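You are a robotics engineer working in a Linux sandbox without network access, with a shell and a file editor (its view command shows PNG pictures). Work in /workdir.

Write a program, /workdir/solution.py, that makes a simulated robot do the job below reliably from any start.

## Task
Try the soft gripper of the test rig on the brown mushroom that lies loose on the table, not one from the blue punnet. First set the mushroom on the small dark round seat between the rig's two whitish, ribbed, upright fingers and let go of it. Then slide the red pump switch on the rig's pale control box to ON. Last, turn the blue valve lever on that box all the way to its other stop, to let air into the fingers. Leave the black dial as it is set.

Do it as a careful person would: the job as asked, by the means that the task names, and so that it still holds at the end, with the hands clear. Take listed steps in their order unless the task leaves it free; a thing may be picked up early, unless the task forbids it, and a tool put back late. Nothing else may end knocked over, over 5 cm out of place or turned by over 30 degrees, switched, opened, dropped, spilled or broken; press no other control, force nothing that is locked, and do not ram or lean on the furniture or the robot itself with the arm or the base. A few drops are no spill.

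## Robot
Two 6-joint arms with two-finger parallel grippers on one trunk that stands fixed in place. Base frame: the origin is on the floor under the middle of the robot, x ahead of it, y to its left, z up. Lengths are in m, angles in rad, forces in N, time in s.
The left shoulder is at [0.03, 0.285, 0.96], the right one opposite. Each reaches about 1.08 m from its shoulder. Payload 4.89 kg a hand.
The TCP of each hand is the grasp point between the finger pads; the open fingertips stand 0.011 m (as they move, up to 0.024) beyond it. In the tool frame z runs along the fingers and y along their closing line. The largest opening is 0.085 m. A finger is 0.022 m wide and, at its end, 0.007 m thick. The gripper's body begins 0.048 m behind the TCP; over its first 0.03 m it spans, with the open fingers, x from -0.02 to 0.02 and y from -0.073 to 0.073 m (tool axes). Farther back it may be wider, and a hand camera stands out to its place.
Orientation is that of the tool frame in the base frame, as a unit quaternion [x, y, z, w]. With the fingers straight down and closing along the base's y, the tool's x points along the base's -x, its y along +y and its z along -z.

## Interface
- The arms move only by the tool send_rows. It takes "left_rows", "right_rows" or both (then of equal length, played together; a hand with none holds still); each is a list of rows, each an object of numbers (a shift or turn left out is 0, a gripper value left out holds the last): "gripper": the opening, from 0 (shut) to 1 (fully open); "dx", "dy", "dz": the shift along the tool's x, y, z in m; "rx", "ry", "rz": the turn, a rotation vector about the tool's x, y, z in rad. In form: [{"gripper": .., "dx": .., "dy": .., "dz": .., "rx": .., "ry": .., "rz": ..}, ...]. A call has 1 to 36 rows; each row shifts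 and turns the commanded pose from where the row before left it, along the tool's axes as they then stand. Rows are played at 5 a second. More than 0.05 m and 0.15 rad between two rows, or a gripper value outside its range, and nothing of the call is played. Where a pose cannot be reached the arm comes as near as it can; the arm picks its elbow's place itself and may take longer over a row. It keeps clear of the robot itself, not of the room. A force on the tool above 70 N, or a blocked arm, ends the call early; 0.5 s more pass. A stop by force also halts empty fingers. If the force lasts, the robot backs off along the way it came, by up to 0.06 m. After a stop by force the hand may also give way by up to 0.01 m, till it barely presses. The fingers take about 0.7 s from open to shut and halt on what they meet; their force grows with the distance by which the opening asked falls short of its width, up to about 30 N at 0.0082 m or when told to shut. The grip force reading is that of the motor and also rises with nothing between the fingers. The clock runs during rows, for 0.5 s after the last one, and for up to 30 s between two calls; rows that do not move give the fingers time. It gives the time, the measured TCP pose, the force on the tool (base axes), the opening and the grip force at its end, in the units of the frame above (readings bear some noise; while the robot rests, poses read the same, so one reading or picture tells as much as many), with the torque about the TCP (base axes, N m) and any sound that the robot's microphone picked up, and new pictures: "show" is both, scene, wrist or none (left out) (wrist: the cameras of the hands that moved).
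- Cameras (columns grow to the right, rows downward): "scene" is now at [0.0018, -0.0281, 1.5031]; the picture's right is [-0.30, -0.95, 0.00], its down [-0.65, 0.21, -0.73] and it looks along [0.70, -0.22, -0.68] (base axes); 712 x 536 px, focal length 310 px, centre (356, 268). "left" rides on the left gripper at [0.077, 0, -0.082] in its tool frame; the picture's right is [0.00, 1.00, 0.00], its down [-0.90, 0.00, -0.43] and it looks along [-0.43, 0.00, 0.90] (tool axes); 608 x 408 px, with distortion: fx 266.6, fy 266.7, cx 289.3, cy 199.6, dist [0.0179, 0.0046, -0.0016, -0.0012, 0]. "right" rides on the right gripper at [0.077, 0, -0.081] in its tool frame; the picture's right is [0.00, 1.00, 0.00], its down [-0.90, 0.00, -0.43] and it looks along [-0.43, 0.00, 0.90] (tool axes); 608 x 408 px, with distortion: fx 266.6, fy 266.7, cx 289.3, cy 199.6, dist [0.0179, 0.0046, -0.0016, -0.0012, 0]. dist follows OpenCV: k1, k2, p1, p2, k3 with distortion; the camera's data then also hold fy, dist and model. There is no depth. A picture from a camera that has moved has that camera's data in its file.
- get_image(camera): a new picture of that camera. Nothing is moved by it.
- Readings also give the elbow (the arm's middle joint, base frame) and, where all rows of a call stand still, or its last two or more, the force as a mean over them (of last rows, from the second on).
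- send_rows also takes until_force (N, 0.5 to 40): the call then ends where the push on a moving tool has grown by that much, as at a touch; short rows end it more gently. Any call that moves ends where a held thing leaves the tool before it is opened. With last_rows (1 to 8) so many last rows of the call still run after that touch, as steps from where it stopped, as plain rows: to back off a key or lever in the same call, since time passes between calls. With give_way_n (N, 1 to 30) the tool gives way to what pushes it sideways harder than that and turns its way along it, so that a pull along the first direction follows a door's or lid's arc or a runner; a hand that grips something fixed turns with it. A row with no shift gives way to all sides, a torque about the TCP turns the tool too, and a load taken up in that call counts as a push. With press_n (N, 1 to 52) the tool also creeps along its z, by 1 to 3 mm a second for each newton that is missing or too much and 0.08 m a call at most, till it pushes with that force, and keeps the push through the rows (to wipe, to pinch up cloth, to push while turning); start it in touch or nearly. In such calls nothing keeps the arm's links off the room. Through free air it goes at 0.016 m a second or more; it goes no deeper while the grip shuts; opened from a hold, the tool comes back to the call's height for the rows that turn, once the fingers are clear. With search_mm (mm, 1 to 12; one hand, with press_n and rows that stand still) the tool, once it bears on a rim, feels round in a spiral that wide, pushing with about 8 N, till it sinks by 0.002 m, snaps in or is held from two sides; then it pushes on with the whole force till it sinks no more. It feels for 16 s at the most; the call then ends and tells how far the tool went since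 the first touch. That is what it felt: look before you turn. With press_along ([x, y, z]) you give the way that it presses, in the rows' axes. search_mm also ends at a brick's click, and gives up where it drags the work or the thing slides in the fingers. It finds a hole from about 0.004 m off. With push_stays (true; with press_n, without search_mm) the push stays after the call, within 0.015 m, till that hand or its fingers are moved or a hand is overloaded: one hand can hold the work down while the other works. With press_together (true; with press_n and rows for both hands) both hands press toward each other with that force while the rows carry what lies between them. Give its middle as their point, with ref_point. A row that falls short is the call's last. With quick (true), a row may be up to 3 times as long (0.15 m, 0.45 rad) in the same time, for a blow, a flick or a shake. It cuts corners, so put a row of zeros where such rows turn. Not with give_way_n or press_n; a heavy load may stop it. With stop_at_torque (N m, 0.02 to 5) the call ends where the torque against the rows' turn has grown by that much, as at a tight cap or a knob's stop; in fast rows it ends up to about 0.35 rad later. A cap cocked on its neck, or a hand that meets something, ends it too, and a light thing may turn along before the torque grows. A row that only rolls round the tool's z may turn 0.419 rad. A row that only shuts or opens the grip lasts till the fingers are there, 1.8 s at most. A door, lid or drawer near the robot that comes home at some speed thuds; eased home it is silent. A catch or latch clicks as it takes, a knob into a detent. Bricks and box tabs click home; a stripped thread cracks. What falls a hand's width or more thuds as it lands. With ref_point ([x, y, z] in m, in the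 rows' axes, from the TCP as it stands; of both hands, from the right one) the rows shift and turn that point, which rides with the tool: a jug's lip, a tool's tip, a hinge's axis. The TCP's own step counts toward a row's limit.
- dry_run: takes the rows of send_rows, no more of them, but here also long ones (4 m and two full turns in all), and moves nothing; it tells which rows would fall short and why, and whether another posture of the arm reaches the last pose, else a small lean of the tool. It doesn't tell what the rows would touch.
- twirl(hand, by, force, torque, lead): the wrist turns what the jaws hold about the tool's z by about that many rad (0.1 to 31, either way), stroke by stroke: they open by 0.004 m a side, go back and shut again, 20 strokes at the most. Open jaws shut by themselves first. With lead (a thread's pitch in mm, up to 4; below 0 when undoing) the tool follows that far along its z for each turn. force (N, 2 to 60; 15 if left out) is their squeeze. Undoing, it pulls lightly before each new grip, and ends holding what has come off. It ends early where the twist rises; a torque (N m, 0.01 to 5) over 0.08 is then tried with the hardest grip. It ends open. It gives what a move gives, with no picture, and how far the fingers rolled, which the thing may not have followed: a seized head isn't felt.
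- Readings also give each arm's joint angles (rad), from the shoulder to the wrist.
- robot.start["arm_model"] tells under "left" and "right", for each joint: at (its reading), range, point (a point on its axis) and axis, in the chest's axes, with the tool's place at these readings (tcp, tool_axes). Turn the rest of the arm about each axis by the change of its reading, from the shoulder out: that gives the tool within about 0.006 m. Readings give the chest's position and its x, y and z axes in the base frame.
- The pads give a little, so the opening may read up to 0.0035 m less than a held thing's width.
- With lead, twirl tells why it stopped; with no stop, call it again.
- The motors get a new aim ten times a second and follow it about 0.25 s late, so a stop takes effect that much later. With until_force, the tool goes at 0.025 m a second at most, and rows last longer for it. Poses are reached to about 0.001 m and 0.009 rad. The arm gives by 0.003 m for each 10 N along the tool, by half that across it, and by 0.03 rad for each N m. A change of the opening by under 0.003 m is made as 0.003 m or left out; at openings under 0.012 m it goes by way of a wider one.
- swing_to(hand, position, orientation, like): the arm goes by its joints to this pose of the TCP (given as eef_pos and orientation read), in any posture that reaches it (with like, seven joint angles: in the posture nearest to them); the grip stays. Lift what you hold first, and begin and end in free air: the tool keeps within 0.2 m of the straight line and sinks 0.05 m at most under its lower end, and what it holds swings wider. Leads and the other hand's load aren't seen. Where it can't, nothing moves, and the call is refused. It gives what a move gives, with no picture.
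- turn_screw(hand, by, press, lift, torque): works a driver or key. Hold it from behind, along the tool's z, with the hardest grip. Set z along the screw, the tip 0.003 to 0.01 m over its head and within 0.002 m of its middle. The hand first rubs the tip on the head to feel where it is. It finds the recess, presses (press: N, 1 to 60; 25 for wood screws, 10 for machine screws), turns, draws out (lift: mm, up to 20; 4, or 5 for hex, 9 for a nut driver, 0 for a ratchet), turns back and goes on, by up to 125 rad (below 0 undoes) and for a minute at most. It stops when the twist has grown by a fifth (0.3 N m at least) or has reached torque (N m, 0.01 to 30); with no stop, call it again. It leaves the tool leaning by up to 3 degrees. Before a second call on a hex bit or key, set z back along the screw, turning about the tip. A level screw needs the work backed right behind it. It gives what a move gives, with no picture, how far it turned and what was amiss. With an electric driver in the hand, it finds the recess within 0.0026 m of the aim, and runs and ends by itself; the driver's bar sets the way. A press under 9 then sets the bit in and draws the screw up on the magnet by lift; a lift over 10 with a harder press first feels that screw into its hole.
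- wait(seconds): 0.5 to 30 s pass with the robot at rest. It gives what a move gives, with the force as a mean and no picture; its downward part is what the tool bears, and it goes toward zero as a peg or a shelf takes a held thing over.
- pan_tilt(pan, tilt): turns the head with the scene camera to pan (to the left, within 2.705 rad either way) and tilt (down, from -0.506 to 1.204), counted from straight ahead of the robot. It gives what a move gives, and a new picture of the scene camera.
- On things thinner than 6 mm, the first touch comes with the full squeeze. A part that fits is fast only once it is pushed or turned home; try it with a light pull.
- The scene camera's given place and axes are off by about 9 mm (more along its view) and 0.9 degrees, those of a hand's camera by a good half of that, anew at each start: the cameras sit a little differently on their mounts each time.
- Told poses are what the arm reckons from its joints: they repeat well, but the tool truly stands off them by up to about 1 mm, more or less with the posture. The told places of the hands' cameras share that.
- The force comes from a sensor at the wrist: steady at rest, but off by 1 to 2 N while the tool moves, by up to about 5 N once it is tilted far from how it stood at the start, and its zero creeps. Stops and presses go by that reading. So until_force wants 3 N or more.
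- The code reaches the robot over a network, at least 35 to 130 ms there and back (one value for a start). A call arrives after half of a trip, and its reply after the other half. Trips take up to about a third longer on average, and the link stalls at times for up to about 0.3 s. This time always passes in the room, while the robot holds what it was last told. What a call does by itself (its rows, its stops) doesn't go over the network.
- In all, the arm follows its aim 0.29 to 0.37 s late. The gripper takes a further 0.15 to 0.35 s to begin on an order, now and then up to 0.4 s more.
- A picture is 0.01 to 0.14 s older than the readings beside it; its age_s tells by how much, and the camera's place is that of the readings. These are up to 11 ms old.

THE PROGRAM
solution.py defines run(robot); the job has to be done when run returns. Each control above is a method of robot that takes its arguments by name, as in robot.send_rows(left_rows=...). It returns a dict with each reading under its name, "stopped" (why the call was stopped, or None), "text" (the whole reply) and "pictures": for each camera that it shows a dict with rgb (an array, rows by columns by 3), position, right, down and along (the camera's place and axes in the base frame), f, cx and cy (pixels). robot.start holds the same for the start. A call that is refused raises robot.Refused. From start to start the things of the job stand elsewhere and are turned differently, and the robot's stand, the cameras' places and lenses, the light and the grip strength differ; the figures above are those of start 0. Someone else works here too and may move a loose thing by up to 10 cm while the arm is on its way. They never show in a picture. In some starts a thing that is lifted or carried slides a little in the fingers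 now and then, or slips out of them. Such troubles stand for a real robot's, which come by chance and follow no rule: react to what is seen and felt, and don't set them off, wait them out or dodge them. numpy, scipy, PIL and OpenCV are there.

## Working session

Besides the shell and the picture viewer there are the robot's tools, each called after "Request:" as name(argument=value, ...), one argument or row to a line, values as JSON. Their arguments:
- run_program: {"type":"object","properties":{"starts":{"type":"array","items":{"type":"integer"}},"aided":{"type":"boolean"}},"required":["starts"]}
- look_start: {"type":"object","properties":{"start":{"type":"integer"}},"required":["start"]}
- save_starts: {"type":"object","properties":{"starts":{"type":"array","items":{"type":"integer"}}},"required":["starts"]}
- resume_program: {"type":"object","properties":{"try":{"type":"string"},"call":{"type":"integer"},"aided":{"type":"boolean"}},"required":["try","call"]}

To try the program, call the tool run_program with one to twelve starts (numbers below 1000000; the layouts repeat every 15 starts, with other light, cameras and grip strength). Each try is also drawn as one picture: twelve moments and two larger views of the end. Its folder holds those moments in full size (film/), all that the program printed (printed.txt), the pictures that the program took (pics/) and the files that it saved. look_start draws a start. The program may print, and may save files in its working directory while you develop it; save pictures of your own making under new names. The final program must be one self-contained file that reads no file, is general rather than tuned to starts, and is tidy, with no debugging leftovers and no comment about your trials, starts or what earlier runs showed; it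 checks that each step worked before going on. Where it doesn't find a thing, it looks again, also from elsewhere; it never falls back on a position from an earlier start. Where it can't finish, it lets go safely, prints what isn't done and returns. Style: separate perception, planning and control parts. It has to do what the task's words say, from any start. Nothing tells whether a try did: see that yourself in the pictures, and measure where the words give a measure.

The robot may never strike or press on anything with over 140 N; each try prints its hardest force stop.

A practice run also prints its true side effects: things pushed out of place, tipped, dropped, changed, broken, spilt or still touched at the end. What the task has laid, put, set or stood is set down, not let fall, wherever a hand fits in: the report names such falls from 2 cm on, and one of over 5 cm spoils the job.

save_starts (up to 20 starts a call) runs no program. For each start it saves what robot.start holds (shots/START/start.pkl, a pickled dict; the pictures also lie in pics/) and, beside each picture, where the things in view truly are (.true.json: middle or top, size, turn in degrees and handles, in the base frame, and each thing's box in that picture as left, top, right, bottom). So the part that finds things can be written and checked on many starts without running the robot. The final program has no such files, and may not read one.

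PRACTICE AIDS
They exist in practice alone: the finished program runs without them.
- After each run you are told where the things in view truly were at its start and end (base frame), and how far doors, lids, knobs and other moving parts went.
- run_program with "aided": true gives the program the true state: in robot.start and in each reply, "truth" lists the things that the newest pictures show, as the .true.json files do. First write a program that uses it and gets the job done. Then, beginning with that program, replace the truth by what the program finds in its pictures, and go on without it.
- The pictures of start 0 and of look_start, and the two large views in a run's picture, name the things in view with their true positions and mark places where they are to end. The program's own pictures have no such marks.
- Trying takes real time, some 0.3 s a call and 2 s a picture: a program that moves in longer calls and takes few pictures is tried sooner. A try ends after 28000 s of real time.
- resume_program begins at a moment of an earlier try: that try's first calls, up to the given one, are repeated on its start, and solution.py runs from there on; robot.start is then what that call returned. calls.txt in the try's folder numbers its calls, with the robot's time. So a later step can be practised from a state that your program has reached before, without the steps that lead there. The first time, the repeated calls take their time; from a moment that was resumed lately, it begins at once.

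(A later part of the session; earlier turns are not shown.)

```bash
cd /workdir; cat dev/p0_head.py dev/p2_plan.py
```

```text
"""Try the soft-finger rig on the loose mushroom: seat it, switch the pump on, open the valve.

Parts: shapes (what the things look like), perception (pictures -> places),
planning (places -> paths), control (paths -> robot calls) and the job itself.

The rig frame has its origin on the table under the seat, x towards the control
box, y to the left and z up. Lengths are in m, angles in rad, forces in N.
"""
import copy
import itertools
from dataclasses import dataclass

import cv2
import numpy as np
from scipy import ndimage
from scipy.optimize import least_squares
from scipy.spatial.transform import Rotation


class Failure(Exception):
    """A step could not be done."""


# ======================================================================
# Shapes
# ======================================================================

UP = np.array([0.0, 0.0, 1.0])
BENCH_HEIGHT = 0.80

SEAT_TOP, SEAT_RADIUS = 0.0545, 0.017
PANEL_TOP = 0.088
SWITCH_OFF, SWITCH_TRAVEL = np.array([0.162, 0.078]), 0.016
SWITCH_HALF, SWITCH_TOP = np.array([0.0065, 0.0087]), 0.105
DIAL, DIAL_TOP = np.array([0.168, 0.005]), 0.1095
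VALVE_PIVOT, VALVE_TOP = np.array([0.178, -0.070]), 0.113
VALVE_VENT, VALVE_FILL = np.radians(130.0), np.radians(230.0)
LEVER_LENGTH, LEVER_HALF_WIDTH = 0.039, 0.0043

CAP_RADIUS, CAP_HALF_HEIGHT, CAP_CENTRE = 0.0238, 0.0157, 0.0228
STEM_RADIUS = 0.009
LYING_TILT = np.radians(52.0)

# Boxes (x0, x1, y0, y1, z0, z1) round what is bolted to the bench, in the rig frame.
FIXTURES = {
    "table": (-3.0, 3.0, -3.0, 3.0, -0.2, 0.0),
    "wall": (1.03, 1.5, -3.0, 3.0, 0.0, 2.0),
    "mats": (-0.070, 0.350, 0.180, 1.000, 0.0, 0.010),
    "plate": (-0.060, 0.245, -0.115, 0.115, 0.0, 0.009),
    "bar": (-0.020, 0.020, -0.069, 0.069, 0.0, 0.028),
    "seat": (-0.017, 0.017, -0.017, 0.017, 0.0, SEAT_TOP),
    "left finger": (-0.011, 0.011, 0.038, 0.056, 0.0, 0.121),
    "right finger": (-0.011, 0.011, -0.056, -0.038, 0.0, 0.121),
    "hose at the bar": (0.020, 0.058, -0.032, -0.016, 0.0, 0.028),
    "hose bend": (0.055, 0.085, -0.066, -0.026, 0.0, 0.030),
    "hose at the box": (0.080, 0.120, -0.078, -0.055, 0.0, 0.035),
    "box": (0.118, 0.238, -0.110, 0.110, 0.0, PANEL_TOP),
    "switch": (0.155, 0.185, 0.070, 0.086, 0.0, SWITCH_TOP),
    "dial": (0.152, 0.184, -0.011, 0.021, 0.0, DIAL_TOP),
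    "valve": (0.143, 0.190, -0.100, -0.040, 0.0, VALVE_TOP),
    "valve hub": (0.171, 0.187, -0.077, -0.063, 0.0, 0.103),
    "gauge": (0.211, 0.238, 0.011, 0.069, 0.0, 0.157),
    "display": (0.218, 0.238, -0.101, -0.021, 0.0, 0.148),
    "socket": (0.165, 0.265, -0.285, -0.165, 0.0, 0.175),
    "cord": (0.070, 0.200, -0.250, -0.110, 0.0, 0.090),
    "tester foot": (-0.280, -0.062, -0.252, -0.108, 0.0, 0.035),
    "tester": (-0.235, -0.070, -0.225, -0.138, 0.0, 0.350),
    "tester lever": (-0.135, -0.072, -0.255, -0.210, 0.22, 0.418),
}


def unit(v):
    return v / np.linalg.norm(v, axis=-1, keepdims=True)


def level(angle):
    """Horizontal unit vector(s) at this heading."""
    angle = np.asarray(angle, float)
    return np.stack([np.cos(angle), np.sin(angle), np.zeros_like(angle)], axis=-1)


def circle(count):
    return level(np.arange(count) * 2 * np.pi / count)


def turned(rotvec):
    return Rotation.from_rotvec(rotvec).as_matrix()


def wrapped(angle):
    return (angle + np.pi) % (2 * np.pi) - np.pi


@dataclass
class Frame:
    """A rigid frame: its origin and its axes (columns) in the parent frame."""
    origin: np.ndarray
    axes: np.ndarray

    @classmethod
    def upright(cls, origin, heading):
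        return cls(np.array(origin, float), turned(UP * heading))

    @property
    def heading(self):
        return float(np.arctan2(self.axes[1, 0], self.axes[0, 0]))

    def out(self, points):
        return np.asarray(points, float) @ self.axes.T + self.origin

    def into(self, points):
        return (np.asarray(points, float) - self.origin) @ self.axes


FULL_OPENING = 0.085
PAD_HALF_WIDTH, PAD_THICKNESS, PAD_LENGTH = 0.0108, 0.0069, 0.0375
HAND_CAMERA = np.array([0.077, 0.0, -0.082])


def tip_reach(opening):
    """How far the fingertips stand beyond the TCP; they swing forward as they shut."""
    return np.sqrt(0.0575 ** 2 - (opening / 2 - 0.0057) ** 2) - 0.0336


def hand_balls(opening):
    """Balls (x, y, z, radius) that cover the gripper and its camera, in the tool frame."""
    tip, half = tip_reach(opening), opening / 2
    balls = [(0, 0, -0.100, 0.042), (0, 0, -0.135, 0.044), (0.045, 0, -0.110, 0.025),
             (0.082, 0.012, -0.095, 0.028), (0.082, -0.012, -0.095, 0.028)]
    for side in (-1, 1):
        for x in (-0.007, 0.0, 0.007):
            balls += [(x, side * (half + 0.0037), tip - back, 0.0045) for back in (0.004, 0.011)]
        for x in (-0.005, 0.005):
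            balls += [(x, side * (half + 0.006), tip - back, 0.008) for back in (0.020, 0.031)]
        for x in (-0.008, 0.008):
            balls += [(x, side * (half + 0.009), tip - 0.046, 0.013),
                      (x, side * (half / 2 + 0.012), tip / 2 - 0.061, 0.014)]
        balls += [(0, side * (half + 0.024), tip - 0.052, 0.012),
                  (0, side * (half * 0.8 + 0.030), tip - 0.072, 0.013),
                  (0, side * (half * 0.6 + 0.034), tip - 0.095, 0.015)]
    return np.array(balls)


@dataclass
class Part:
    """A convex body that stands out in one colour channel; `shown` picks usable points of its outline."""
    corners: np.ndarray
    channel: str
    shown: object = None


def block(xs, ys, zs):
    return np.array(list(itertools.product(xs, ys, zs)), float)


def rounded_block(xs, ys, zs, chamfer=0.0012):
    spans, inset = np.array([xs, ys, zs], float), np.array([chamfer, -chamfer])
    return np.vstack([block(*(spans + np.outer(1 - keep, inset))) for keep in np.eye(3)])


def drum(centre, radius, zs):
    rim = np.r_[centre, 0.0] + radius * circle(36)
    return np.vstack([rim + z * UP for z in zs])


def pad_part(side):
    """A pad of the open gripper; its own camera sees the tip and the far inner edge against the room."""
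    half, tip = FULL_OPENING / 2, tip_reach(FULL_OPENING)
    ys = side * half, side * (half + PAD_THICKNESS)
    pad = [block((inset - PAD_HALF_WIDTH, PAD_HALF_WIDTH - inset), ys, (tip - PAD_LENGTH, tip - back))
           for inset, back in ((0.0, 0.004), (0.0012, 0.0012), (0.004, 0.0))]
    return Part(np.vstack(pad), "dark", lambda p: (p[:, 2] > tip - 0.007)
                | ((p[:, 0] < -0.01) & (p[:, 2] > tip - 0.034) & (np.abs(p[:, 1]) < half + 0.001)))


PADS = [pad_part(-1), pad_part(1)]
RIG_PARTS = [
    Part(drum((0.0, 0.0), SEAT_RADIUS, (SEAT_TOP - 0.0025, SEAT_TOP + 0.0005)), "dark"),
    Part(np.vstack([drum(DIAL, 0.0168, (PANEL_TOP, PANEL_TOP + 0.003)), drum(DIAL, 0.0132, [DIAL_TOP])]), "dark"),
    Part(block((-0.0592, 0.245), (-0.1136, 0.1136), (0.0, 0.0085)), "blue", lambda p: p[:, 0] < 0.11),
]
SWITCH = Part(rounded_block(*np.outer(SWITCH_HALF, (-1, 1)), (PANEL_TOP, SWITCH_TOP)), "red")
LEVER = Part(rounded_block((0.0, LEVER_LENGTH), (-LEVER_HALF_WIDTH, LEVER_HALF_WIDTH), (0.095, VALVE_TOP)), "blue",
             lambda p: p[:, 0] > 0.016)
CAP = Part(np.vstack([drum((0.0, 0.0), CAP_RADIUS * np.cos(a), [CAP_HALF_HEIGHT * np.sin(a)])
                      for a in np.linspace(-1.5, 1.5, 17)]), "red")


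def switch_frame(rig, travel):
    return Frame(rig.out([SWITCH_OFF[0] + travel, SWITCH_OFF[1], 0.0]), rig.axes)


def lever_frame(rig, angle):
    return Frame.upright(rig.out([*VALVE_PIVOT, 0.0]), rig.heading + angle)


def ground_under(point, rig, margin=0.0):
    """The height over the table of the nearest fixture under a point."""
    x, y, z = rig.into(point)
    return max([z1 for x0, x1, y0, y1, _, z1 in FIXTURES.values()
                if x0 - margin < x < x1 + margin and y0 - margin < y < y1 + margin and z1 < z], default=0.0)


@dataclass
class Mushroom:
    """The middle of the cap, and the direction from the stem to the cap."""
    centre: np.ndarray
    axis: np.ndarray

    @property
    def frame(self):
        across = unit(np.cross(self.axis, np.eye(3)[np.abs(self.axis).argmin()]))
        return Frame(self.centre, np.c_[across, np.cross(self.axis, across), self.axis])

    @property
    def stands(self):
        return abs(self.axis[2]) > 0.9

    def extent(self, directions):
        """How far the mushroom reaches from the middle of its cap in these directions."""
        along = directions @ self.axis
        across = np.sqrt(np.maximum(1 - along ** 2, 0))
        return np.maximum(np.hypot(CAP_RADIUS * across, CAP_HALF_HEIGHT * along),
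                          STEM_RADIUS * across - CAP_CENTRE * along)

    def into(self, frame):
        return Mushroom(frame.into(self.centre), self.axis @ frame.axes)

    def out_of(self, frame):
        return Mushroom(frame.out(self.centre), frame.axes @ self.axis)

# ======================================================================
# Planning
# ======================================================================
# A pose is the vector (x, y, z, spin, pitch, roll) of the TCP: fingers down, leant
# by pitch (away from the hand camera) and roll, then turned by spin about the vertical.

FINGERS_DOWN = np.diag([-1.0, 1.0, -1.0])
POSE_WEIGHTS = np.array([1.0, 1.0, 1.0, 0.12, 0.25, 0.25])


def pose_axes(poses):
    poses = np.asarray(poses, float)
    lean = np.stack([poses[..., 5], -poses[..., 4], np.zeros_like(poses[..., 4])], axis=-1)
    return turned(poses[..., 3:4] * UP) @ turned(lean) @ FINGERS_DOWN


def shifted(pose, shift):
    return pose + np.r_[shift, 0.0, 0.0, 0.0]


def subdivided(corners, step):
    """Poses along a polyline, at most `step` apart."""
    poses = [corners[0]]
    for a, b in zip(corners[:-1], corners[1:]):
        count = int(np.linalg.norm((b - a) * POSE_WEIGHTS) / step) + 2
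        poses.extend(np.linspace(a, b, count)[1:])
    return np.array(poses)


class Arm:
    """Closed-form kinematics of one arm, in its elbow-up posture."""

    UPPER_ARM, FOREARM, WRIST, FLANGE_TO_TCP = 0.425, 0.392, 0.100, 0.242
    SHOULDER_OFFSET, ELBOW_OFFSET, WRIST_OFFSET = 0.138, 0.007, 0.134
    LIMITS = np.array([[-1.6, 1.6], [-1.0, 1.7], [0.28, 2.70], [-0.9, 3.3], [0.45, 2.69], [-2.95, 2.95]])

    def __init__(self, name, start):
        self.name = name
        self.side = 1.0 if name == "left" else -1.0
        self.base = np.array(start["chest position"]) + start["arm_model"][name]["point"][0]
        self.park = np.array([0.40, self.side * 0.52, 1.33, 0.0, 0.0, 0.0])

    def bearing(self, point):
        return float(np.arctan2(point[1] - self.base[1], point[0] - self.base[0]))

    def solve(self, poses):
        """For each pose: the joint angles, whether they exist, and the links as capsules."""
        axes = pose_axes(poses)
        tool_x, tool_z = axes[:, :, 0], axes[:, :, 2]
        centre = poses[:, :3] - self.FLANGE_TO_TCP * tool_z
        away = centre - self.base
        radius = np.hypot(away[:, 0], away[:, 1])
        pan = np.arctan2(away[:, 1], away[:, 0]) + self.side * np.arcsin(self.WRIST_OFFSET / np.maximum(radius, 0.14))
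        ahead, across = level(pan), level(pan + np.pi / 2)
        inward = -self.side * across
        wrist_axis = unit(np.cross(tool_z, across) + 1e-9)
        wrist = centre - self.WRIST * wrist_axis
        out, high = np.sum((wrist - self.base) * ahead, axis=1), wrist[:, 2] - self.base[2]
        bend = (out ** 2 + high ** 2 - self.UPPER_ARM ** 2 - self.FOREARM ** 2) / (2 * self.UPPER_ARM * self.FOREARM)
        bend = np.arccos(np.clip(bend, -1, 1))
        lift = np.arctan2(out, high) - np.arctan2(self.FOREARM * np.sin(bend),
                                                  self.UPPER_ARM + self.FOREARM * np.cos(bend))
        nod = lift + bend + np.arctan2(wrist_axis[:, 2], np.sum(wrist_axis * ahead, axis=1))
        sway = np.arccos(np.clip(np.sum(tool_z * inward, axis=1), -1, 1))
        twist = np.arctan2(np.sum(tool_x * np.cross(tool_z, wrist_axis), axis=1), -np.sum(tool_x * wrist_axis, axis=1))
        twist = poses[:, 3] - pan + wrapped(twist - poses[:, 3] + pan)
        joints = np.stack([-self.side * pan, lift, bend, nod, sway, self.side * twist], axis=1)
        exists = np.all((joints > self.LIMITS[:, 0]) & (joints < self.LIMITS[:, 1]), axis=1) & (radius > 0.21)
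        elbow = self.base + self.UPPER_ARM * (np.sin(lift)[:, None] * ahead + np.cos(lift)[:, None] * UP)
        forearm_end = wrist - (self.WRIST_OFFSET - self.ELBOW_OFFSET) * inward
        links = [(self.base + self.SHOULDER_OFFSET * inward, elbow + self.SHOULDER_OFFSET * inward, 0.056, 11),
                 (elbow, elbow + 0.15 * inward, 0.066, 4),
                 (elbow + self.ELBOW_OFFSET * inward, forearm_end, 0.046, 12),
                 (forearm_end - 0.02 * inward, wrist, 0.046, 5),
                 (wrist - 0.025 * wrist_axis, centre, 0.046, 4),
                 (centre - 0.025 * tool_z, centre + 0.08 * tool_z, 0.046, 4)]
        return joints, exists, links

    @staticmethod
    def link_balls(links):
        centres = np.concatenate([np.linspace(a, b, count, axis=1) for a, b, _, count in links], axis=1)
        return centres, np.concatenate([np.full(count, radius) for _, _, radius, count in links])

    def pose_of(self, tool, joints):
        """The pose vector of a measured tool frame."""
        tool_z = tool.axes[:, 2]
        hinge = np.cross(-UP, tool_z)
        lean = hinge * np.arctan2(np.linalg.norm(hinge), -tool_z[2]) / max(np.linalg.norm(hinge), 1e-9)
        spin = Frame(tool.origin, turned(-lean) @ tool.axes @ FINGERS_DOWN).heading
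        rough = self.side * (joints[6] - joints[0])
        spin = rough + wrapped(spin - rough)
        lean = turned(-spin * UP) @ lean
        return np.r_[tool.origin, spin, -lean[1], lean[0]]


class Space:
    """The room in which one arm may move with a given opening of its hand."""

    LINK_MARGIN = 0.012

    def __init__(self, arm, rig, balls, opening, ignore=()):
        self.arm, self.rig = arm, rig
        self.balls = np.reshape(balls, (-1, 4))
        self.hand = hand_balls(opening)
        boxes = np.array([box for name, box in FIXTURES.items() if name not in ignore]).reshape(-1, 3, 2)
        self.middles, self.halves = boxes.mean(axis=2), (boxes[:, :, 1] - boxes[:, :, 0]) / 2

    def holding(self, load):
        space = copy.copy(self)
        space.hand = np.vstack([hand_balls(2 * CAP_RADIUS), load.balls()])
        return space

    def gaps(self, poses):
        """The gap between the robot and each obstacle at each pose; -1 where it is out of reach."""
        poses = np.atleast_2d(poses)
        _, exists, links = self.arm.solve(poses)
        centres, radii = self.arm.link_balls(links)
        hand = poses[:, None, :3] + self.hand[:, :3] @ pose_axes(poses).transpose(0, 2, 1)
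        centres = np.concatenate([centres, hand], axis=1)
        radii = np.r_[radii + self.LINK_MARGIN, self.hand[:, 3]]
        local = self.rig.into(centres)
        distances = [np.linalg.norm(np.maximum(np.abs(local - middle) - half, 0), axis=2)
                     for middle, half in zip(self.middles, self.halves)]
        distances += [np.linalg.norm(centres - ball[:3], axis=2) - ball[3] for ball in self.balls]
        return np.where(exists[:, None], (np.array(distances) - radii).min(axis=2).T, -1.0)

    def best_paths(self, paths, costs, count=1, needed=0.003, roomy=0.02):
        """(cost, index) of the cheapest free paths; tight gaps and a stretched elbow add to the cost."""
        if not len(paths):
            return []
        joints, exists, _ = self.arm.solve(paths.reshape(-1, 6))
        slack = np.minimum(joints - self.arm.LIMITS[:, 0], self.arm.LIMITS[:, 1] - joints).reshape(len(paths), -1)
        costs = costs + 0.5 * np.maximum(1 - slack.min(axis=1) / 0.35, 0) ** 2
        order = [k for k in np.argsort(costs) if exists.reshape(len(paths), -1)[k].all()]
        found = []
        for first in range(0, len(order), 40):
            batch = order[first:first + 40]
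            if len(found) == count and found[-1][0] <= costs[batch[0]]:
                break
            gaps = self.gaps(paths[batch].reshape(-1, 6)).reshape(len(batch), paths.shape[1], -1).min(axis=1)
            totals = costs[batch] + np.sum(np.maximum(1 - gaps / roomy, 0) ** 2, axis=1)
            found = sorted(found + [(t, k) for t, k, g in zip(totals, batch, gaps) if g.min() >= needed])[:count]
        return found

    def route(self, start, goal, margin, spread=(0.15, 0.15, 0.2, 0.5, 0.3, 0.3)):
        """Corners of a free path (two random trees, then pulled taut), or None.

        The margin to an obstacle shrinks towards an end that is itself nearer to it.
        `spread` tells how far the path may stray from the straight line.
        """
        ends = np.array([start, goal])
        end_gaps = np.maximum(self.gaps(ends), -0.02)
        margins = np.minimum(margin, end_gaps.max(axis=0) - 0.007)

        def free(a, b):
            poses = subdivided([a, b], 0.008)
            distance = np.linalg.norm((poses[:, None] - ends) * POSE_WEIGHTS, axis=2)[..., None]
            needed = np.minimum(margins, (end_gaps - 0.002 + 0.15 * np.maximum(distance - 0.02, 0)).min(axis=1))
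            return np.all((self.gaps(poses) >= needed) | (distance[:, 0] < 0.004))

        if free(start, goal):
            return [start, goal]
        rng = np.random.default_rng(0)
        trees = [[start]], [[goal]]
        for attempt in range(300):
            noise = rng.normal(size=6) * spread * min(0.15 + attempt / 50, 1.5)
            noise[2] = abs(noise[2])
            sample = start + rng.random() * (goal - start) + noise
            if not free(sample, sample):
                continue
            joined = []
            for tree in trees:
                branch = min(tree, key=lambda b: np.linalg.norm((b[-1] - sample) * POSE_WEIGHTS))
                if free(branch[-1], sample):
                    tree.append(branch + [sample])
                    joined.append(branch)
            if len(joined) == 2:
                path = self.shortened(joined[0] + [sample] + joined[1][::-1], free)
                for _ in range(2):
                    path = self.shortened(subdivided(path[::-1], 0.04), free)
                return path
        return None

    @staticmethod
    def shortened(corners, free):
        path, at = [corners[0]], 0
        while at < len(corners) - 1:
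            at = next(k for k in range(len(corners) - 1, at, -1) if k == at + 1 or free(corners[at], corners[k]))
            path.append(corners[at])
        return path


def orientations(step, most_pitch, most_roll):
    """A grid of (spin, pitch, roll)."""
    counts = [round(most / step) for most in (4.5, most_pitch, most_roll)]
    return step * block(*(range(-count, count + 1) for count in counts))


def lean_cost(turns):
    return turns[:, 1] ** 2 + 1.5 * turns[:, 2] ** 2


def paths_through(places, turns):
    """Paths (path, corner, pose) that each keep one orientation; `places` has one array of points per corner."""
    return np.stack([np.c_[np.broadcast_to(place, turns.shape), turns] for place in places], axis=1)


# The part of a hand camera's picture that the fingers leave free, as slopes x/z and y/z in the tool frame.
VIEW_MIDDLE, VIEW_HALF = np.array([-0.22, 0.0]), np.array([0.33, 0.75])


def plan_views(space, pose, points, distance, earlier=()):
    """Poses, best first, from which the hand camera sees these points from a new direction."""
    turns = np.tile(orientations(0.3, 0.9, 0.6), (2, 1))
    distances = np.repeat([distance, 1.3 * distance], len(turns) // 2)[:, None]
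    axes, target = pose_axes(np.c_[np.zeros_like(turns), turns]), np.mean(points, axis=0)
    eyes = target - distances * (axes @ unit(np.r_[VIEW_MIDDLE, 1.0]))
    sights = (points - eyes[:, None]) @ axes
    outside = np.maximum(np.abs(sights[..., :2] / sights[..., 2:] - VIEW_MIDDLE) - VIEW_HALF, 0).max(axis=(1, 2))
    costs = 0.5 * lean_cost(turns) + 0.05 * np.abs(turns[:, 0] - pose[3]) + distances[:, 0] / distance
    costs += 5 * (outside + [sight_blocked(eye, points, space.rig).mean() for eye in eyes])
    for picture in earlier:
        apart = np.linalg.norm(unit(eyes - target) - unit(picture.camera().origin - target), axis=1)
        costs += 2 * np.maximum(1 - apart / 0.45, 0)
    paths = paths_through([eyes - axes @ HAND_CAMERA], turns)
    return [paths[k, 0] for _, k in space.best_paths(paths, costs, count=4, needed=0.025, roomy=0.07)]


WORK_OPENING = 0.072
CARRY_HEIGHT = 0.016
HOVER = 0.06
SAFE_TILT = np.radians(12.0)


@dataclass
class Load:
    """The mushroom in the tool frame, and the direction that has to point up when it is set down."""
    mushroom: Mushroom
    up: np.ndarray

    def balls(self):
        cap = self.mushroom.frame.out((CAP_RADIUS - CAP_HALF_HEIGHT) * circle(6))
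        stem = self.mushroom.centre + (STEM_RADIUS - CAP_CENTRE) * self.mushroom.axis
        return np.vstack([np.c_[cap, np.full(6, CAP_HALF_HEIGHT)], np.r_[stem, STEM_RADIUS]])

    def moved(self, shift, turn):
        rotation = turned(turn)
        return Load(Mushroom(self.mushroom.centre + shift, rotation @ self.mushroom.axis), rotation @ self.up)


@dataclass
class Grasp:
    """The poses over and round the mushroom, and what the hand then holds."""
    cost: float
    hover: np.ndarray
    pose: np.ndarray
    load: Load


def way_back(axes):
    """The direction in which the open hand draws back from the mushroom."""
    return unit(UP - 2 * axes[..., 2])


def righting_lean(up):
    """The (pitch, roll) at which these tool-frame directions point straight up."""
    hinge = np.cross(up @ FINGERS_DOWN, UP)
    lean = unit(hinge + 1e-12) * np.arccos(np.clip(-up[..., 2:], -1, 1))
    return np.stack([-lean[..., 1], lean[..., 0]], axis=-1)


def grasp_poses(mushroom, turns):
    """Poses with the pads either side of the cap, as deep as the surface under it allows."""
    axes = pose_axes(np.c_[np.zeros_like(turns), turns])
    tool_x, tool_y, tool_z = axes.transpose(2, 0, 1)
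    droop = PAD_HALF_WIDTH * np.abs(tool_x[:, 2]) + (CAP_RADIUS + PAD_THICKNESS) * np.abs(tool_y[:, 2])
    depth = np.clip((mushroom.extent(-UP) - 0.0035 - droop) / -tool_z[:, 2], 0.007, 0.017)
    off_centre = (mushroom.extent(tool_y) - mushroom.extent(-tool_y)) / 2
    places = mushroom.centre + (depth - tip_reach(2 * CAP_RADIUS))[:, None] * tool_z + off_centre[:, None] * tool_y
    return np.c_[places, turns]


def plan_grasps(space, mushroom, new_up, most_lean, count):
    """The best grasps with which a lean of the hand up to `most_lean` turns the direction `new_up` upwards."""
    turns = orientations(0.1, 1.0, 0.3)
    axes = pose_axes(np.c_[np.zeros_like(turns), turns])
    up = new_up @ axes
    lean = np.linalg.norm(righting_lean(up), axis=1)
    turns, axes, up, lean = (values[lean <= most_lean] for values in (turns, axes, up, lean))
    poses = grasp_poses(mushroom, turns)
    paths = paths_through([poses[:, :3] + share * HOVER * way_back(axes) for share in (1.0, 0.5, 0.0)]
                          + [poses[:, :3] + 0.02 * UP], turns)
    costs = 0.6 * lean_cost(turns) + lean ** 2 + 4 * (axes[:, :, 1] @ mushroom.axis) ** 2
    costs += 0.01 * np.abs(turns[:, 0] - space.arm.bearing(mushroom.centre))
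    return [Grasp(cost, paths[k, 0], poses[k], Load(mushroom.into(Frame(poses[k, :3], axes[k])), up[k]))
            for cost, k in space.best_paths(paths, costs, count)]


def plan_landings(space, load, spot, spin, spins):
    """(cost, pose), best first, for setting the load on a spot and drawing the open hand back."""
    turns = np.c_[spins, np.tile(righting_lean(load.up), (len(spins), 1))]
    axes = pose_axes(np.c_[np.zeros_like(turns), turns])
    places = spot + load.mushroom.extent(-load.up) * UP - axes @ load.mushroom.centre
    paths = paths_through([places + share * HOVER * way_back(axes) for share in (0.0, 0.25, 0.5, 1.0)]
                          + [places + CARRY_HEIGHT * UP], turns)
    return [(cost, paths[k, 0]) for cost, k in space.best_paths(paths, 0.03 * np.abs(spins - spin), count=20)]


def replan_landing(space, load, spot, pose):
    """The pose near `pose` that sets the load on a spot as straight as the room allows, or None."""
    up_now = UP @ pose_axes(pose)
    for share in (0.0, 0.5, 1.0):
        up = unit(load.up + share * (up_now - load.up))
        found = plan_landings(space, Load(load.mushroom, up), spot, pose[3], pose[3] + np.linspace(-0.15, 0.15, 5))
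        if found and up @ load.up > np.cos(SAFE_TILT):
            return found[0][1]
    return None


# Ways from the table up to the seat, in the rig frame: where the climb begins and where it ends.
RAMPS = [((-0.10, 0.0), (-0.06, 0.0)), ((-0.10, 0.05), (-0.05, 0.015)), ((-0.10, -0.04), (-0.05, -0.015)),
         ((-0.10, 0.11), (-0.04, 0.012)), ((-0.13, 0.0), (-0.07, 0.0))]


def plan_ramp(space, pose):
    """Corners that lead up to a pose over the seat, or None; a pose elsewhere needs no ramp."""
    if np.linalg.norm(space.rig.into(pose[:3])[:2]) > 0.04:
        return [pose]
    ramps = ([shifted(pose, space.rig.axes @ [*foot, -SEAT_TOP]), shifted(pose, space.rig.axes @ [*top, 0.0]), pose]
             for foot, top in RAMPS)
    return next((ramp for ramp in ramps if space.gaps(subdivided(ramp, 0.01)).min() > 0.003), None)


def plan_put(space, load, spot, spin):
    """(cost, pose) for the end of a carry to a spot, or None."""
    for cost, landing in plan_landings(space, load, spot, spin, np.arange(-4.5, 4.5, 0.075)):
        above = shifted(landing, CARRY_HEIGHT * UP)
        if plan_ramp(space.holding(load), above):
            return cost, above
    return None


def plan_carry(space, start, goal, may_rise):
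    """A path that keeps the load low over the bench, or None; it goes over things only if it may and must."""
    near = np.linalg.norm((goal - start)[:3]) < 0.04
    down, up = ([end] if near else plan_ramp(space, end) or [end] for end in (start, goal))
    for rise in (0.0, 0.06) if may_rise else (0.0,):
        path = space.route(down[0], up[0], 0.016, spread=(0.1, 0.1, rise, 0.5, 0.0, 0.0))
        if path:
            return down[:0:-1] + path + up[1:]
    return None


def plan_transfer(space, mushroom, new_up, spots, most_lean, may_rise=False):
    """(cost, (grasp, spot)) for setting the mushroom, `new_up` upwards, on the first spot it can go to, or None."""
    grasps = plan_grasps(space, mushroom, new_up, most_lean, 16)
    for spot in spots:
        puts = [(grasp, plan_put(space, grasp.load, spot, grasp.pose[3])) for grasp in grasps]
        options = [(grasp.cost + put[0], grasp, put[1]) for grasp, put in puts if put]
        for cost, grasp, end in sorted(options, key=lambda option: option[0])[:2]:
            if plan_carry(space.holding(grasp.load), shifted(grasp.pose, CARRY_HEIGHT * UP), end, may_rise):
                return cost, (grasp, spot)
    return None


def relay_spots(rig):
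    """Places on the bench in front of the rig where the mushroom can be set down and taken anew."""
    return rig.out([(-0.12, 0.06, 0.0), (-0.12, 0.15, 0.0), (-0.18, 0.02, 0.0), (-0.19, 0.11, 0.0)])


@dataclass
class Stroke:
    """How a control is pushed, in the rig frame: the face that is pushed, from its start to beyond its stop."""
    fixture: str
    points: np.ndarray
    directions: np.ndarray
    width: tuple
    top: float


def switch_stroke(travel):
    travels = np.r_[travel - 0.006, np.linspace(travel, SWITCH_TRAVEL, 3) - 0.003, SWITCH_TRAVEL + 0.005]
    points = np.r_[SWITCH_OFF, 0.0] + np.outer(travels - SWITCH_HALF[0], level(0.0))
    return Stroke("switch", points, level(0 * travels), (-SWITCH_HALF[1], SWITCH_HALF[1]), SWITCH_TOP)


def valve_stroke(angle, radius=0.027):
    angles = np.r_[angle, np.linspace(angle, VALVE_FILL, 8) - 0.003 / radius, VALVE_FILL]
    lead = np.r_[-0.006, np.zeros(8), 0.006] - LEVER_HALF_WIDTH
    directions = level(angles + np.pi / 2)
    points = np.r_[VALVE_PIVOT, 0.0] + radius * level(angles) + lead[:, None] * directions
    return Stroke("valve", points, directions, (radius - LEVER_LENGTH + 0.001, radius), VALVE_TOP)


def plan_push(space, stroke):
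    """(cost, path) for pushing a control with the shut fingertips, or None.

    The path: over the start, the start, the stroke, beyond the stop, backed off, lifted.
    """
    rig, turns = space.rig, orientations(0.15, 0.9, 0.6)
    points, directions = rig.out(stroke.points), stroke.directions @ rig.axes.T
    turns = turns[space.arm.solve(np.c_[np.tile(points[0] + stroke.top * UP, (len(turns), 1)), turns])[1]]
    axes = pose_axes(np.c_[np.zeros_like(turns), turns])
    tips = block(np.linspace(-1, 1, 7) * PAD_HALF_WIDTH, np.linspace(-0.007, 0.007, 5),
                 tip_reach(0.0) - np.arange(0.0, 0.031, 0.003)) @ axes.transpose(0, 2, 1)
    height = PANEL_TOP + 0.005 - tips[..., 2].min(axis=1)
    low = tips[..., 2] + height[:, None] < stroke.top
    middle = np.sum(tips * low[..., None], axis=1) / low.sum(axis=1)[:, None] * [1, 1, 0]
    tips -= middle[:, None]
    places = []
    for point, direction in zip(points, directions):
        aside = tips @ np.cross(UP, direction)
        lead = np.where(low & (aside > stroke.width[0]) & (aside < stroke.width[1]), tips @ direction, 0).max(axis=1)
        places.append(point - lead[:, None] * direction - middle + height[:, None] * UP)
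    backed = places[-2] - 0.002 * directions[-1]
    lift = 0.03 * unit(2 * UP - axes[:, :, 2])
    paths = paths_through([places[0] + lift, *places, backed, backed + lift], turns)
    askew = np.sin(2 * (turns[:, 0] - np.arctan2(directions[-1, 1], directions[-1, 0]))) ** 2
    found = space.best_paths(paths, np.sqrt(lean_cost(turns)) + 0.1 * askew, needed=0.002, roomy=0.015)
    return (found[0][0], paths[found[0][1]]) if found else None
```

```bash
cd /workdir; cat dev/p3_ctrl.py
```

```text
# ======================================================================
# Control
# ======================================================================

ROW_KEYS = ("dx", "dy", "dz", "rx", "ry", "rz")
ROWS_PER_CALL = 36


def paced(corners, speed):
    """One pose per row along a polyline, easing into and out of `speed` (m/s)."""
    corners = np.array(corners)
    legs = np.diff(corners, axis=0)
    stride = speed / 5
    cost = np.maximum(np.linalg.norm(legs[:, :3], axis=1) / stride,
                      np.abs(legs[:, 3:]).sum(axis=1) / min(0.13, 4 * stride))
    marks = np.r_[0.0, np.cumsum(cost + 1e-9)]
    count = int(np.ceil(marks[-1])) + 2
    shares = np.minimum(np.minimum(np.arange(1, count + 1), np.arange(count, 0, -1)), 3)
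    stops = np.r_[0.0, np.cumsum(shares)] * marks[-1] / shares.sum()
    return np.stack([np.interp(stops, marks, column) for column in corners.T], axis=1)


def rows_through(poses):
    """The tool-frame steps that lead through these poses."""
    axes = pose_axes(poses)
    rows = []
    for k in range(len(poses) - 1):
        shift = (poses[k + 1, :3] - poses[k, :3]) @ axes[k]
        turn = Rotation.from_matrix(axes[k].T @ axes[k + 1]).as_rotvec()
        rows.append(dict(zip(ROW_KEYS, map(float, np.r_[shift, turn]))))
    return rows


class Hand:
    """Moves one arm and its gripper, and keeps its newest readings."""

    def __init__(self, robot, name, readings):
        self.robot, self.name, self.readings = robot, name, readings
        self.arm = Arm(name, robot.start)
        self.mount, self.calibrated = np.zeros(6), False

    def reading(self, key):
        return np.array(self.readings[f"{self.name}_{key}"], float)

    @property
    def tool(self):
        return Frame(self.reading("eef_pos"), Rotation.from_quat(self.reading("orientation")).as_matrix())

    @property
    def pose(self):
        return self.arm.pose_of(self.tool, self.reading("joint angles"))

    @property
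    def opening(self):
        return float(np.clip(self.reading("gripper_width"), 0.0, FULL_OPENING))

    def play(self, rows, **options):
        """Send rows; returns why they were stopped, or None."""
        for first in range(0, len(rows), ROWS_PER_CALL):
            reply = self.robot.send_rows(**{f"{self.name}_rows": rows[first:first + ROWS_PER_CALL]}, **options)
            self.readings.update(reply)
            if reply["stopped"]:
                return reply["stopped"]
        return None

    def follow(self, corners, speed=0.2, **options):
        return self.play(rows_through(paced([self.pose, *corners], speed)), **options)

    def move(self, corners, speed=0.2, **options):
        """Follow a path that has to be completed."""
        if not corners:
            raise Failure(f"the {self.name} hand has no free way")
        stopped = self.follow(corners, speed, **options)
        if stopped or np.linalg.norm((self.pose - corners[-1]) * POSE_WEIGHTS) > 0.01:
            raise Failure(f"the {self.name} hand did not get there ({stopped or 'out of reach'})")

    def set_opening(self, opening):
        self.play([{"gripper": float(np.clip(opening / FULL_OPENING, 0.0, 1.0))}] * 3)

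    def grip_gently(self, width):
        """Shut on a soft thing of about this width, no tighter than it takes to feel it well."""
        for opening in width - np.arange(0.0025, 0.008, 0.0008):
            self.set_opening(opening + 0.0035)
            self.set_opening(opening)
            if self.grip_at_rest() > 1.2:
                return
        self.set_opening(WORK_OPENING)
        raise Failure("the fingers met nothing")

    def grip_at_rest(self):
        forces = []
        for _ in range(2):
            self.rest()
            forces.append(self.reading("grip_force"))
        return np.mean(forces)

    def grips(self):
        return self.reading("grip_force") > 1.0 or self.grip_at_rest() > 0.45

    def draw_back(self):
        self.follow([shifted(self.pose, HOVER * way_back(self.tool.axes))], 0.06)

    def rest(self):
        self.readings.update(self.robot.wait(seconds=0.5))

    def picture(self):
        self.rest()
        data, tool = self.robot.get_image(camera=self.name)["pictures"][self.name], self.tool
        return Picture(data, self.mount, tool, finger_balls(tool, self.opening))

    def balls(self):
        """Balls that cover this arm as it stands."""
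        centres, radii = self.arm.link_balls(self.arm.solve(self.pose[None])[2])
        gripper = self.tool.out([(0, 0, -0.02), (0.03, 0, -0.09)])
        return np.vstack([np.c_[centres[0], radii], np.c_[gripper, [0.08, 0.095]]])
```

```bash
cd /workdir; cat dev/p4_job.py
```

```text
# ======================================================================
# The job
# ======================================================================

HEAD_SWEEP = [(0.0, 0.85), (0.6, 0.85), (-0.6, 0.85)]
SEAT = np.array([0.0, 0.0, SEAT_TOP])
SWITCH_AREA = block(SWITCH_OFF[0] + [-0.007, 0.023], SWITCH_OFF[1] + [-0.008, 0.008], [0.1])
VALVE_AREA = np.r_[VALVE_PIVOT, 0.1] + 0.034 * level(np.linspace(VALVE_VENT, VALVE_FILL, 4))
RIG_AREA = np.vstack([SEAT + SEAT_RADIUS * circle(8), SWITCH_AREA, VALVE_AREA])


class Job:
    """Carries out the steps, and keeps what is known of the bench."""

    def __init__(self, robot):
        readings = dict(robot.start)
        self.robot = robot
        self.hands = [Hand(robot, name, readings) for name in ("left", "right")]
        self.hand = None
        self.rig = None
        self.fruit = np.zeros((0, 4))
        self.last_seen = None
        self.load = None
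        self.load_seen = None

    # ---- getting about

    def space(self, hand, opening, avoid_mushroom=False, **options):
        balls = [self.fruit] + [other.balls()[15::2] for other in self.hands if other not in (hand, self.hand)]
        if avoid_mushroom and self.last_seen is not None:
            balls.append([np.r_[self.last_seen, 0.03]])
        return Space(hand.arm, self.rig, np.vstack(balls), opening, **options)

    def travel(self, *goals):
        """Take the empty hand to the first of these poses that it has a way to."""
        hand = self.hand
        space = self.space(hand, hand.opening, avoid_mushroom=True)
        margins = (0.03, 0.012) if any(h.calibrated for h in self.hands) else (0.06, 0.04)
        paths = (space.route(hand.pose, goal, margin) for margin in margins for goal in goals)
        hand.move(next(filter(None, paths), None))

    def park(self):
        if self.hand:
            self.travel(self.hand.arm.park)
            self.hand = None

    def use(self, hand):
        """Make this the working hand; the first time, it measures the rig and its own camera."""
        if hand is not self.hand:
            self.park()
            self.hand = hand
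        pictures = []
        while not hand.calibrated:
            if len(pictures) == 5:
                raise Failure("the rig is not recognised from close by")
            pictures.append(self.view(self.rig.out(RIG_AREA), 0.27, pictures))
            if len(pictures) > 1:
                rig, mount, match = measure_rig(pictures[-2:], self.rig)
                if match > 0.6:
                    self.rig, hand.mount, hand.calibrated = rig, mount, True

    def best_hand(self, plan):
        """The hand with the cheapest plan, and that plan; `plan(hand)` gives (cost, plan) or None."""
        options = [(found[0] + 0.25 * (hand is not self.hand), hand, found[1])
                   for hand, found in zip(self.hands, map(plan, self.hands)) if found]
        return min(options, key=lambda option: option[0])[1:] if options else None

    # ---- looking

    def note_fruit(self, picture):
        near = np.linalg.norm(self.fruit[:, :3] - picture.camera().origin, axis=1) < 0.5
        fruit = fruit_balls(picture, self.rig)
        seen_anew = np.any(np.linalg.norm(self.fruit[:, None, :3] - fruit[:, :3], axis=2) < 0.06, axis=1)
        gone = near & picture.shows(self.fruit[:, :3], self.rig) & (len(fruit) > 0)
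        self.fruit = np.vstack([self.fruit[~seen_anew & ~gone], fruit])

    def view(self, points, distance, earlier=()):
        space = self.space(self.hand, self.hand.opening, avoid_mushroom=True)
        self.travel(*plan_views(space, self.hand.pose, points, distance, earlier))
        return self.hand.picture()

    def scene_pictures(self):
        """Pictures of the head camera: as it stands, then turned this way and that."""
        for turn in [None] + HEAD_SWEEP:
            self.park()
            reply = self.robot.pan_tilt(pan=turn[0], tilt=turn[1]) if turn else self.robot.get_image(camera="scene")
            yield Picture(reply["pictures"]["scene"], in_view=np.vstack([hand.balls() for hand in self.hands]))

    def find_rig(self):
        """Lift both hands out of the way and find the rig and the loose things roughly."""
        for hand in self.hands:
            hand.move([shifted(hand.pose, (hand.arm.park[2] - hand.pose[2]) * UP), hand.arm.park])
        found = []
        for picture in self.scene_pictures():
            headings = np.radians(np.arange(0, 360, 3))
            found.append((*search_rig(picture, np.array([0.6, 0.0, BENCH_HEIGHT]), 0.75, headings), picture))
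            if found[-1][1] > 0.82:
                break
        self.rig, score, picture = max(found, key=lambda f: f[1])
        if score < 0.6:
            raise Failure("the rig is nowhere to be seen")
        self.note_fruit(picture)
        self.last_seen = next(iter(brown_spots(picture, self.rig)), None)

    def places_to_search(self):
        if self.last_seen is not None:
            yield self.last_seen
        for picture in self.scene_pictures():
            self.note_fruit(picture)
            yield from brown_spots(picture, self.rig)[:2]
        yield from self.rig.out([(x, y, CAP_CENTRE) for x, y in ((0.05, 0.05), (-0.2, 0.0), (-0.2, 0.3), (-0.2, 0.6))])

    def inspect(self, place):
        """The mushroom at or near this place, from two close views that agree, or None."""
        pictures, spots, tried, tries = [], [], [], 2
        while len(tried) < tries:
            picture = self.view(place + 0.02 * circle(4), 0.21, tried[-2:])
            tried.append(picture)
            self.note_fruit(picture)
            found = brown_spots(picture, self.rig) + brown_spots(picture, self.rig, SEAT_TOP + CAP_CENTRE)
            if not found:
                continue
            tries = 6
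            place = self.last_seen = min(found, key=lambda spot: np.linalg.norm((spot - place) * [1, 1, 3]))
            if not picture.holds(picture.project(place + 0.03 * circle(8))).all():
                continue
            pictures, spots = pictures[-1:] + [picture], spots[-1:] + [place]
            if len(pictures) == 2:
                mushroom, match = resting_mushroom(pictures, spots, self.rig)
                if match > 0.6:
                    self.last_seen = mushroom.centre
                    return mushroom
        return None

    def find_mushroom(self):
        for place in self.places_to_search():
            if self.hand is None:
                self.use(self.hand_for(place))
            mushroom = self.inspect(place)
            if mushroom:
                return mushroom
        return None

    def hand_for(self, place):
        """The hand that would take a mushroom standing here, else the nearer one."""
        move = self.plan_move(Mushroom(place, UP))
        return move[0] if move else min(self.hands, key=lambda hand: np.linalg.norm(hand.arm.base - place))

    # ---- the mushroom

    def plan_move(self, mushroom):
        """(hand, (grasp, spot)) or None: straight to the seat, else stood up or just brought nearer on the bench."""
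        def transfer(*how):
            return self.best_hand(lambda hand: plan_transfer(self.space(hand, WORK_OPENING), mushroom, *how))

        straight, spots = mushroom.axis * np.sign(mushroom.axis[2]), relay_spots(self.rig)
        return (transfer(straight, [self.rig.out(SEAT)], 0.5)
                or not mushroom.stands and transfer(straight, spots, 1.05)
                or transfer(UP, spots[np.linalg.norm(spots - mushroom.centre, axis=1) > 0.06], 1.05, True))

    def pick(self, mushroom, grasp):
        hand = self.hand
        hand.set_opening(WORK_OPENING)
        self.travel(grasp.hover)
        shift = np.zeros(3)
        for pose in ((grasp.hover + grasp.pose) / 2, grasp.pose, None):
            picture = hand.picture()
            if cap_in_view(picture, mushroom, self.rig):
                seen, match = fit_cap([picture], mushroom, self.rig, SAME_TILT_AND_HEIGHT, (12, 6, 4))
                shift = seen.centre - mushroom.centre
                if match < 0.35 or np.linalg.norm(shift) > 0.008:
                    raise Failure("the mushroom is no longer where it was")
            if pose is not None:
                hand.move([shifted(pose, shift)], 0.025, until_force=6)
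        closing = hand.tool.axes[:, 1]
        hand.grip_gently(mushroom.extent(closing) + mushroom.extent(-closing))
        off_plan = hand.tool.into(mushroom.centre + shift) - grasp.load.mushroom.centre
        self.load, self.load_seen = grasp.load.moved(off_plan * [1, 0, 1], np.zeros(3)), None
        self.look_at_load()
        hand.move([shifted(hand.pose, CARRY_HEIGHT * UP)], 0.03)
        if not hand.grips():
            raise Failure("the mushroom has stayed behind")

    def look_at_load(self):
        """Note if the mushroom has slid or turned in the fingers since it was first seen there."""
        picture = self.hand.picture()
        before = self.load_seen or self.load.mushroom
        mushroom, match = fit_cap([picture], before.out_of(picture.tool), self.rig, ANY_POSE, (24, 12, 6, 4))
        if match < GOOD_MATCH or not cap_in_view(picture, mushroom, self.rig):
            return
        seen = mushroom.into(picture.tool)
        if self.load_seen:
            shift, turn = seen.centre - before.centre, np.cross(before.axis, seen.axis)
            slid, tipped = shift[2] > 0.005, np.linalg.norm(turn) > 0.1
            self.load = self.load.moved(slid * shift * [1, 0, 1], tipped * turn)
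        self.load_seen = seen

    def put(self, spot):
        hand = self.hand
        space = self.space(hand, WORK_OPENING)
        found = plan_put(space, self.load, spot, hand.pose[3])
        if not found:
            raise Failure("there is no room to set the mushroom down")
        hand.move(plan_carry(space.holding(self.load), hand.pose, found[1], may_rise=True), 0.1)
        self.look_at_load()
        landing = replan_landing(space, self.load, spot, hand.pose)
        if not hand.grips() or landing is None:
            raise Failure("the mushroom has slipped in the fingers")
        hand.move([shifted(landing, max(hand.pose[2] - landing[2], 0.006) * UP)], 0.02)
        self.set_down(landing)

    def set_down(self, landing):
        """Lower the load till it touches, open the fingers and draw them back."""
        hand = self.hand
        for _ in range(3):
            if not hand.grips():
                break
            hand.follow([shifted(landing, -0.003 * UP)], 0.005, until_force=3)
            if hand.pose[2] < landing[2] + 0.004:
                break
        self.load, self.last_seen = None, hand.tool.out(self.load.mushroom.centre)
        hand.set_opening(hand.opening + 0.008)
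        hand.set_opening(WORK_OPENING)
        hand.draw_back()

    def let_go(self):
        """After trouble: set what is still held on the table, and bring the hand up into free air."""
        hand = self.hand
        if not self.load:
            if hand and self.rig.into(hand.tool.origin)[2] < 0.15:
                hand.draw_back()
            return
        self.look_at_load()
        for spot in relay_spots(self.rig):
            if hand.grips() and ground_under(hand.tool.origin, self.rig, CAP_RADIUS) > 0:
                try:
                    return self.put(spot)
                except Failure:
                    self.look_at_load()
        mushroom = self.load.mushroom.out_of(hand.tool)
        height = self.rig.into(mushroom.centre)[2] - mushroom.extent(-UP) - ground_under(mushroom.centre, self.rig)
        self.set_down(shifted(hand.pose, -max(height, 0.0) * UP))

    def seat_mushroom(self):
        for _ in range(16):
            try:
                mushroom = self.find_mushroom()
                if not mushroom:
                    break
                seated = on_seat(mushroom, self.rig)
                if seated and mushroom.stands:
                    return
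                move = self.plan_move(mushroom)
                if not move and seated:
                    return
                if not move:
                    raise Failure("no hand can take the mushroom where it lies")
                hand, (grasp, spot) = move
                self.use(hand)
                self.pick(mushroom, grasp)
                self.put(spot)
            except Failure as trouble:
                print(f"Looking again: {trouble}.")
                self.let_go()
        raise Failure("the loose mushroom was not found, or could not be brought to the seat")

    def check_seated(self):
        pictures = []
        while len(pictures) < 3:
            pictures.append(self.view(self.last_seen + 0.02 * circle(4), 0.21, pictures))
            mushroom, match = fit_cap(pictures[-1:], Mushroom(self.last_seen, UP), self.rig, SAME_TILT_AND_HEIGHT)
            if match > 0.3 and on_seat(mushroom, self.rig):
                return
        raise Failure("the mushroom is no longer seen on the seat")

    # ---- the controls

    def push(self, stroke):
        """Push a control with the shut fingertips; returns whether its stop was felt."""
        best = self.best_hand(lambda hand: plan_push(self.space(hand, 0.0, True, ignore=[stroke.fixture]), stroke))
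        if not best:
            raise Failure(f"no hand reaches the {stroke.fixture}")
        hand, (over, start, *course, beyond, backed, lifted) = best
        self.use(hand)
        hand.set_opening(0.0)
        self.travel(over)
        hand.move([start], 0.02, until_force=5)
        felt = hand.follow(course, 0.015, until_force=7) or hand.follow([beyond], 0.003, until_force=5)
        hand.move([backed, lifted] if np.linalg.norm((hand.pose - beyond)[:3]) < 0.012 else [hand.pose + over - start], 0.03)
        return bool(felt)

    def work_control(self, stroke_from, read, area, setting, stop, tolerance):
        """Push a control from `setting` until its stop is both felt and seen to be reached."""
        for _ in range(4):
            try:
                felt = self.push(stroke_from(setting))
            except Failure as trouble:
                print(f"Looking again: {trouble}.")
                self.let_go()
                felt = False
            pictures = []
            while len(pictures) < 3:
                pictures.append(self.view(self.rig.out(area), 0.18, pictures))
                seen, match = read(pictures[-1], self.rig)
                if match > 0.4:
                    if felt and stop - seen < tolerance:
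                        return
                    setting = seen
                    break
        raise Failure(f"the {stroke_from(setting).fixture} does not go to its stop")

    def slide_switch(self):
        self.work_control(switch_stroke, read_switch, SWITCH_AREA, 0.0, SWITCH_TRAVEL, 0.0035)

    def turn_valve(self):
        self.work_control(valve_stroke, read_valve, VALVE_AREA, VALVE_VENT, VALVE_FILL, np.radians(10.0))


def run(robot):
    job = Job(robot)
    steps = [("set the mushroom on the seat", job.seat_mushroom),
             ("slide the pump switch to ON", job.slide_switch),
             ("turn the valve lever to its other stop", job.turn_valve),
             ("have the mushroom stay on the seat", job.check_seated),
             ("take the hands clear", job.park)]
    try:
        job.find_rig()
        while steps:
            steps[0][1]()
            steps.pop(0)
        print("Done: the mushroom is on the seat, the pump is on and the valve is open.")
    except (Failure, robot.Refused) as trouble:
        print(f"Stopped: {trouble}. Not done: {'; '.join(name for name, _ in steps)}.")
        try:
            job.let_go()
            job.park()
        except (Failure, robot.Refused) as trouble:
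            print(f"The hand stays where it is: {trouble}.")
```

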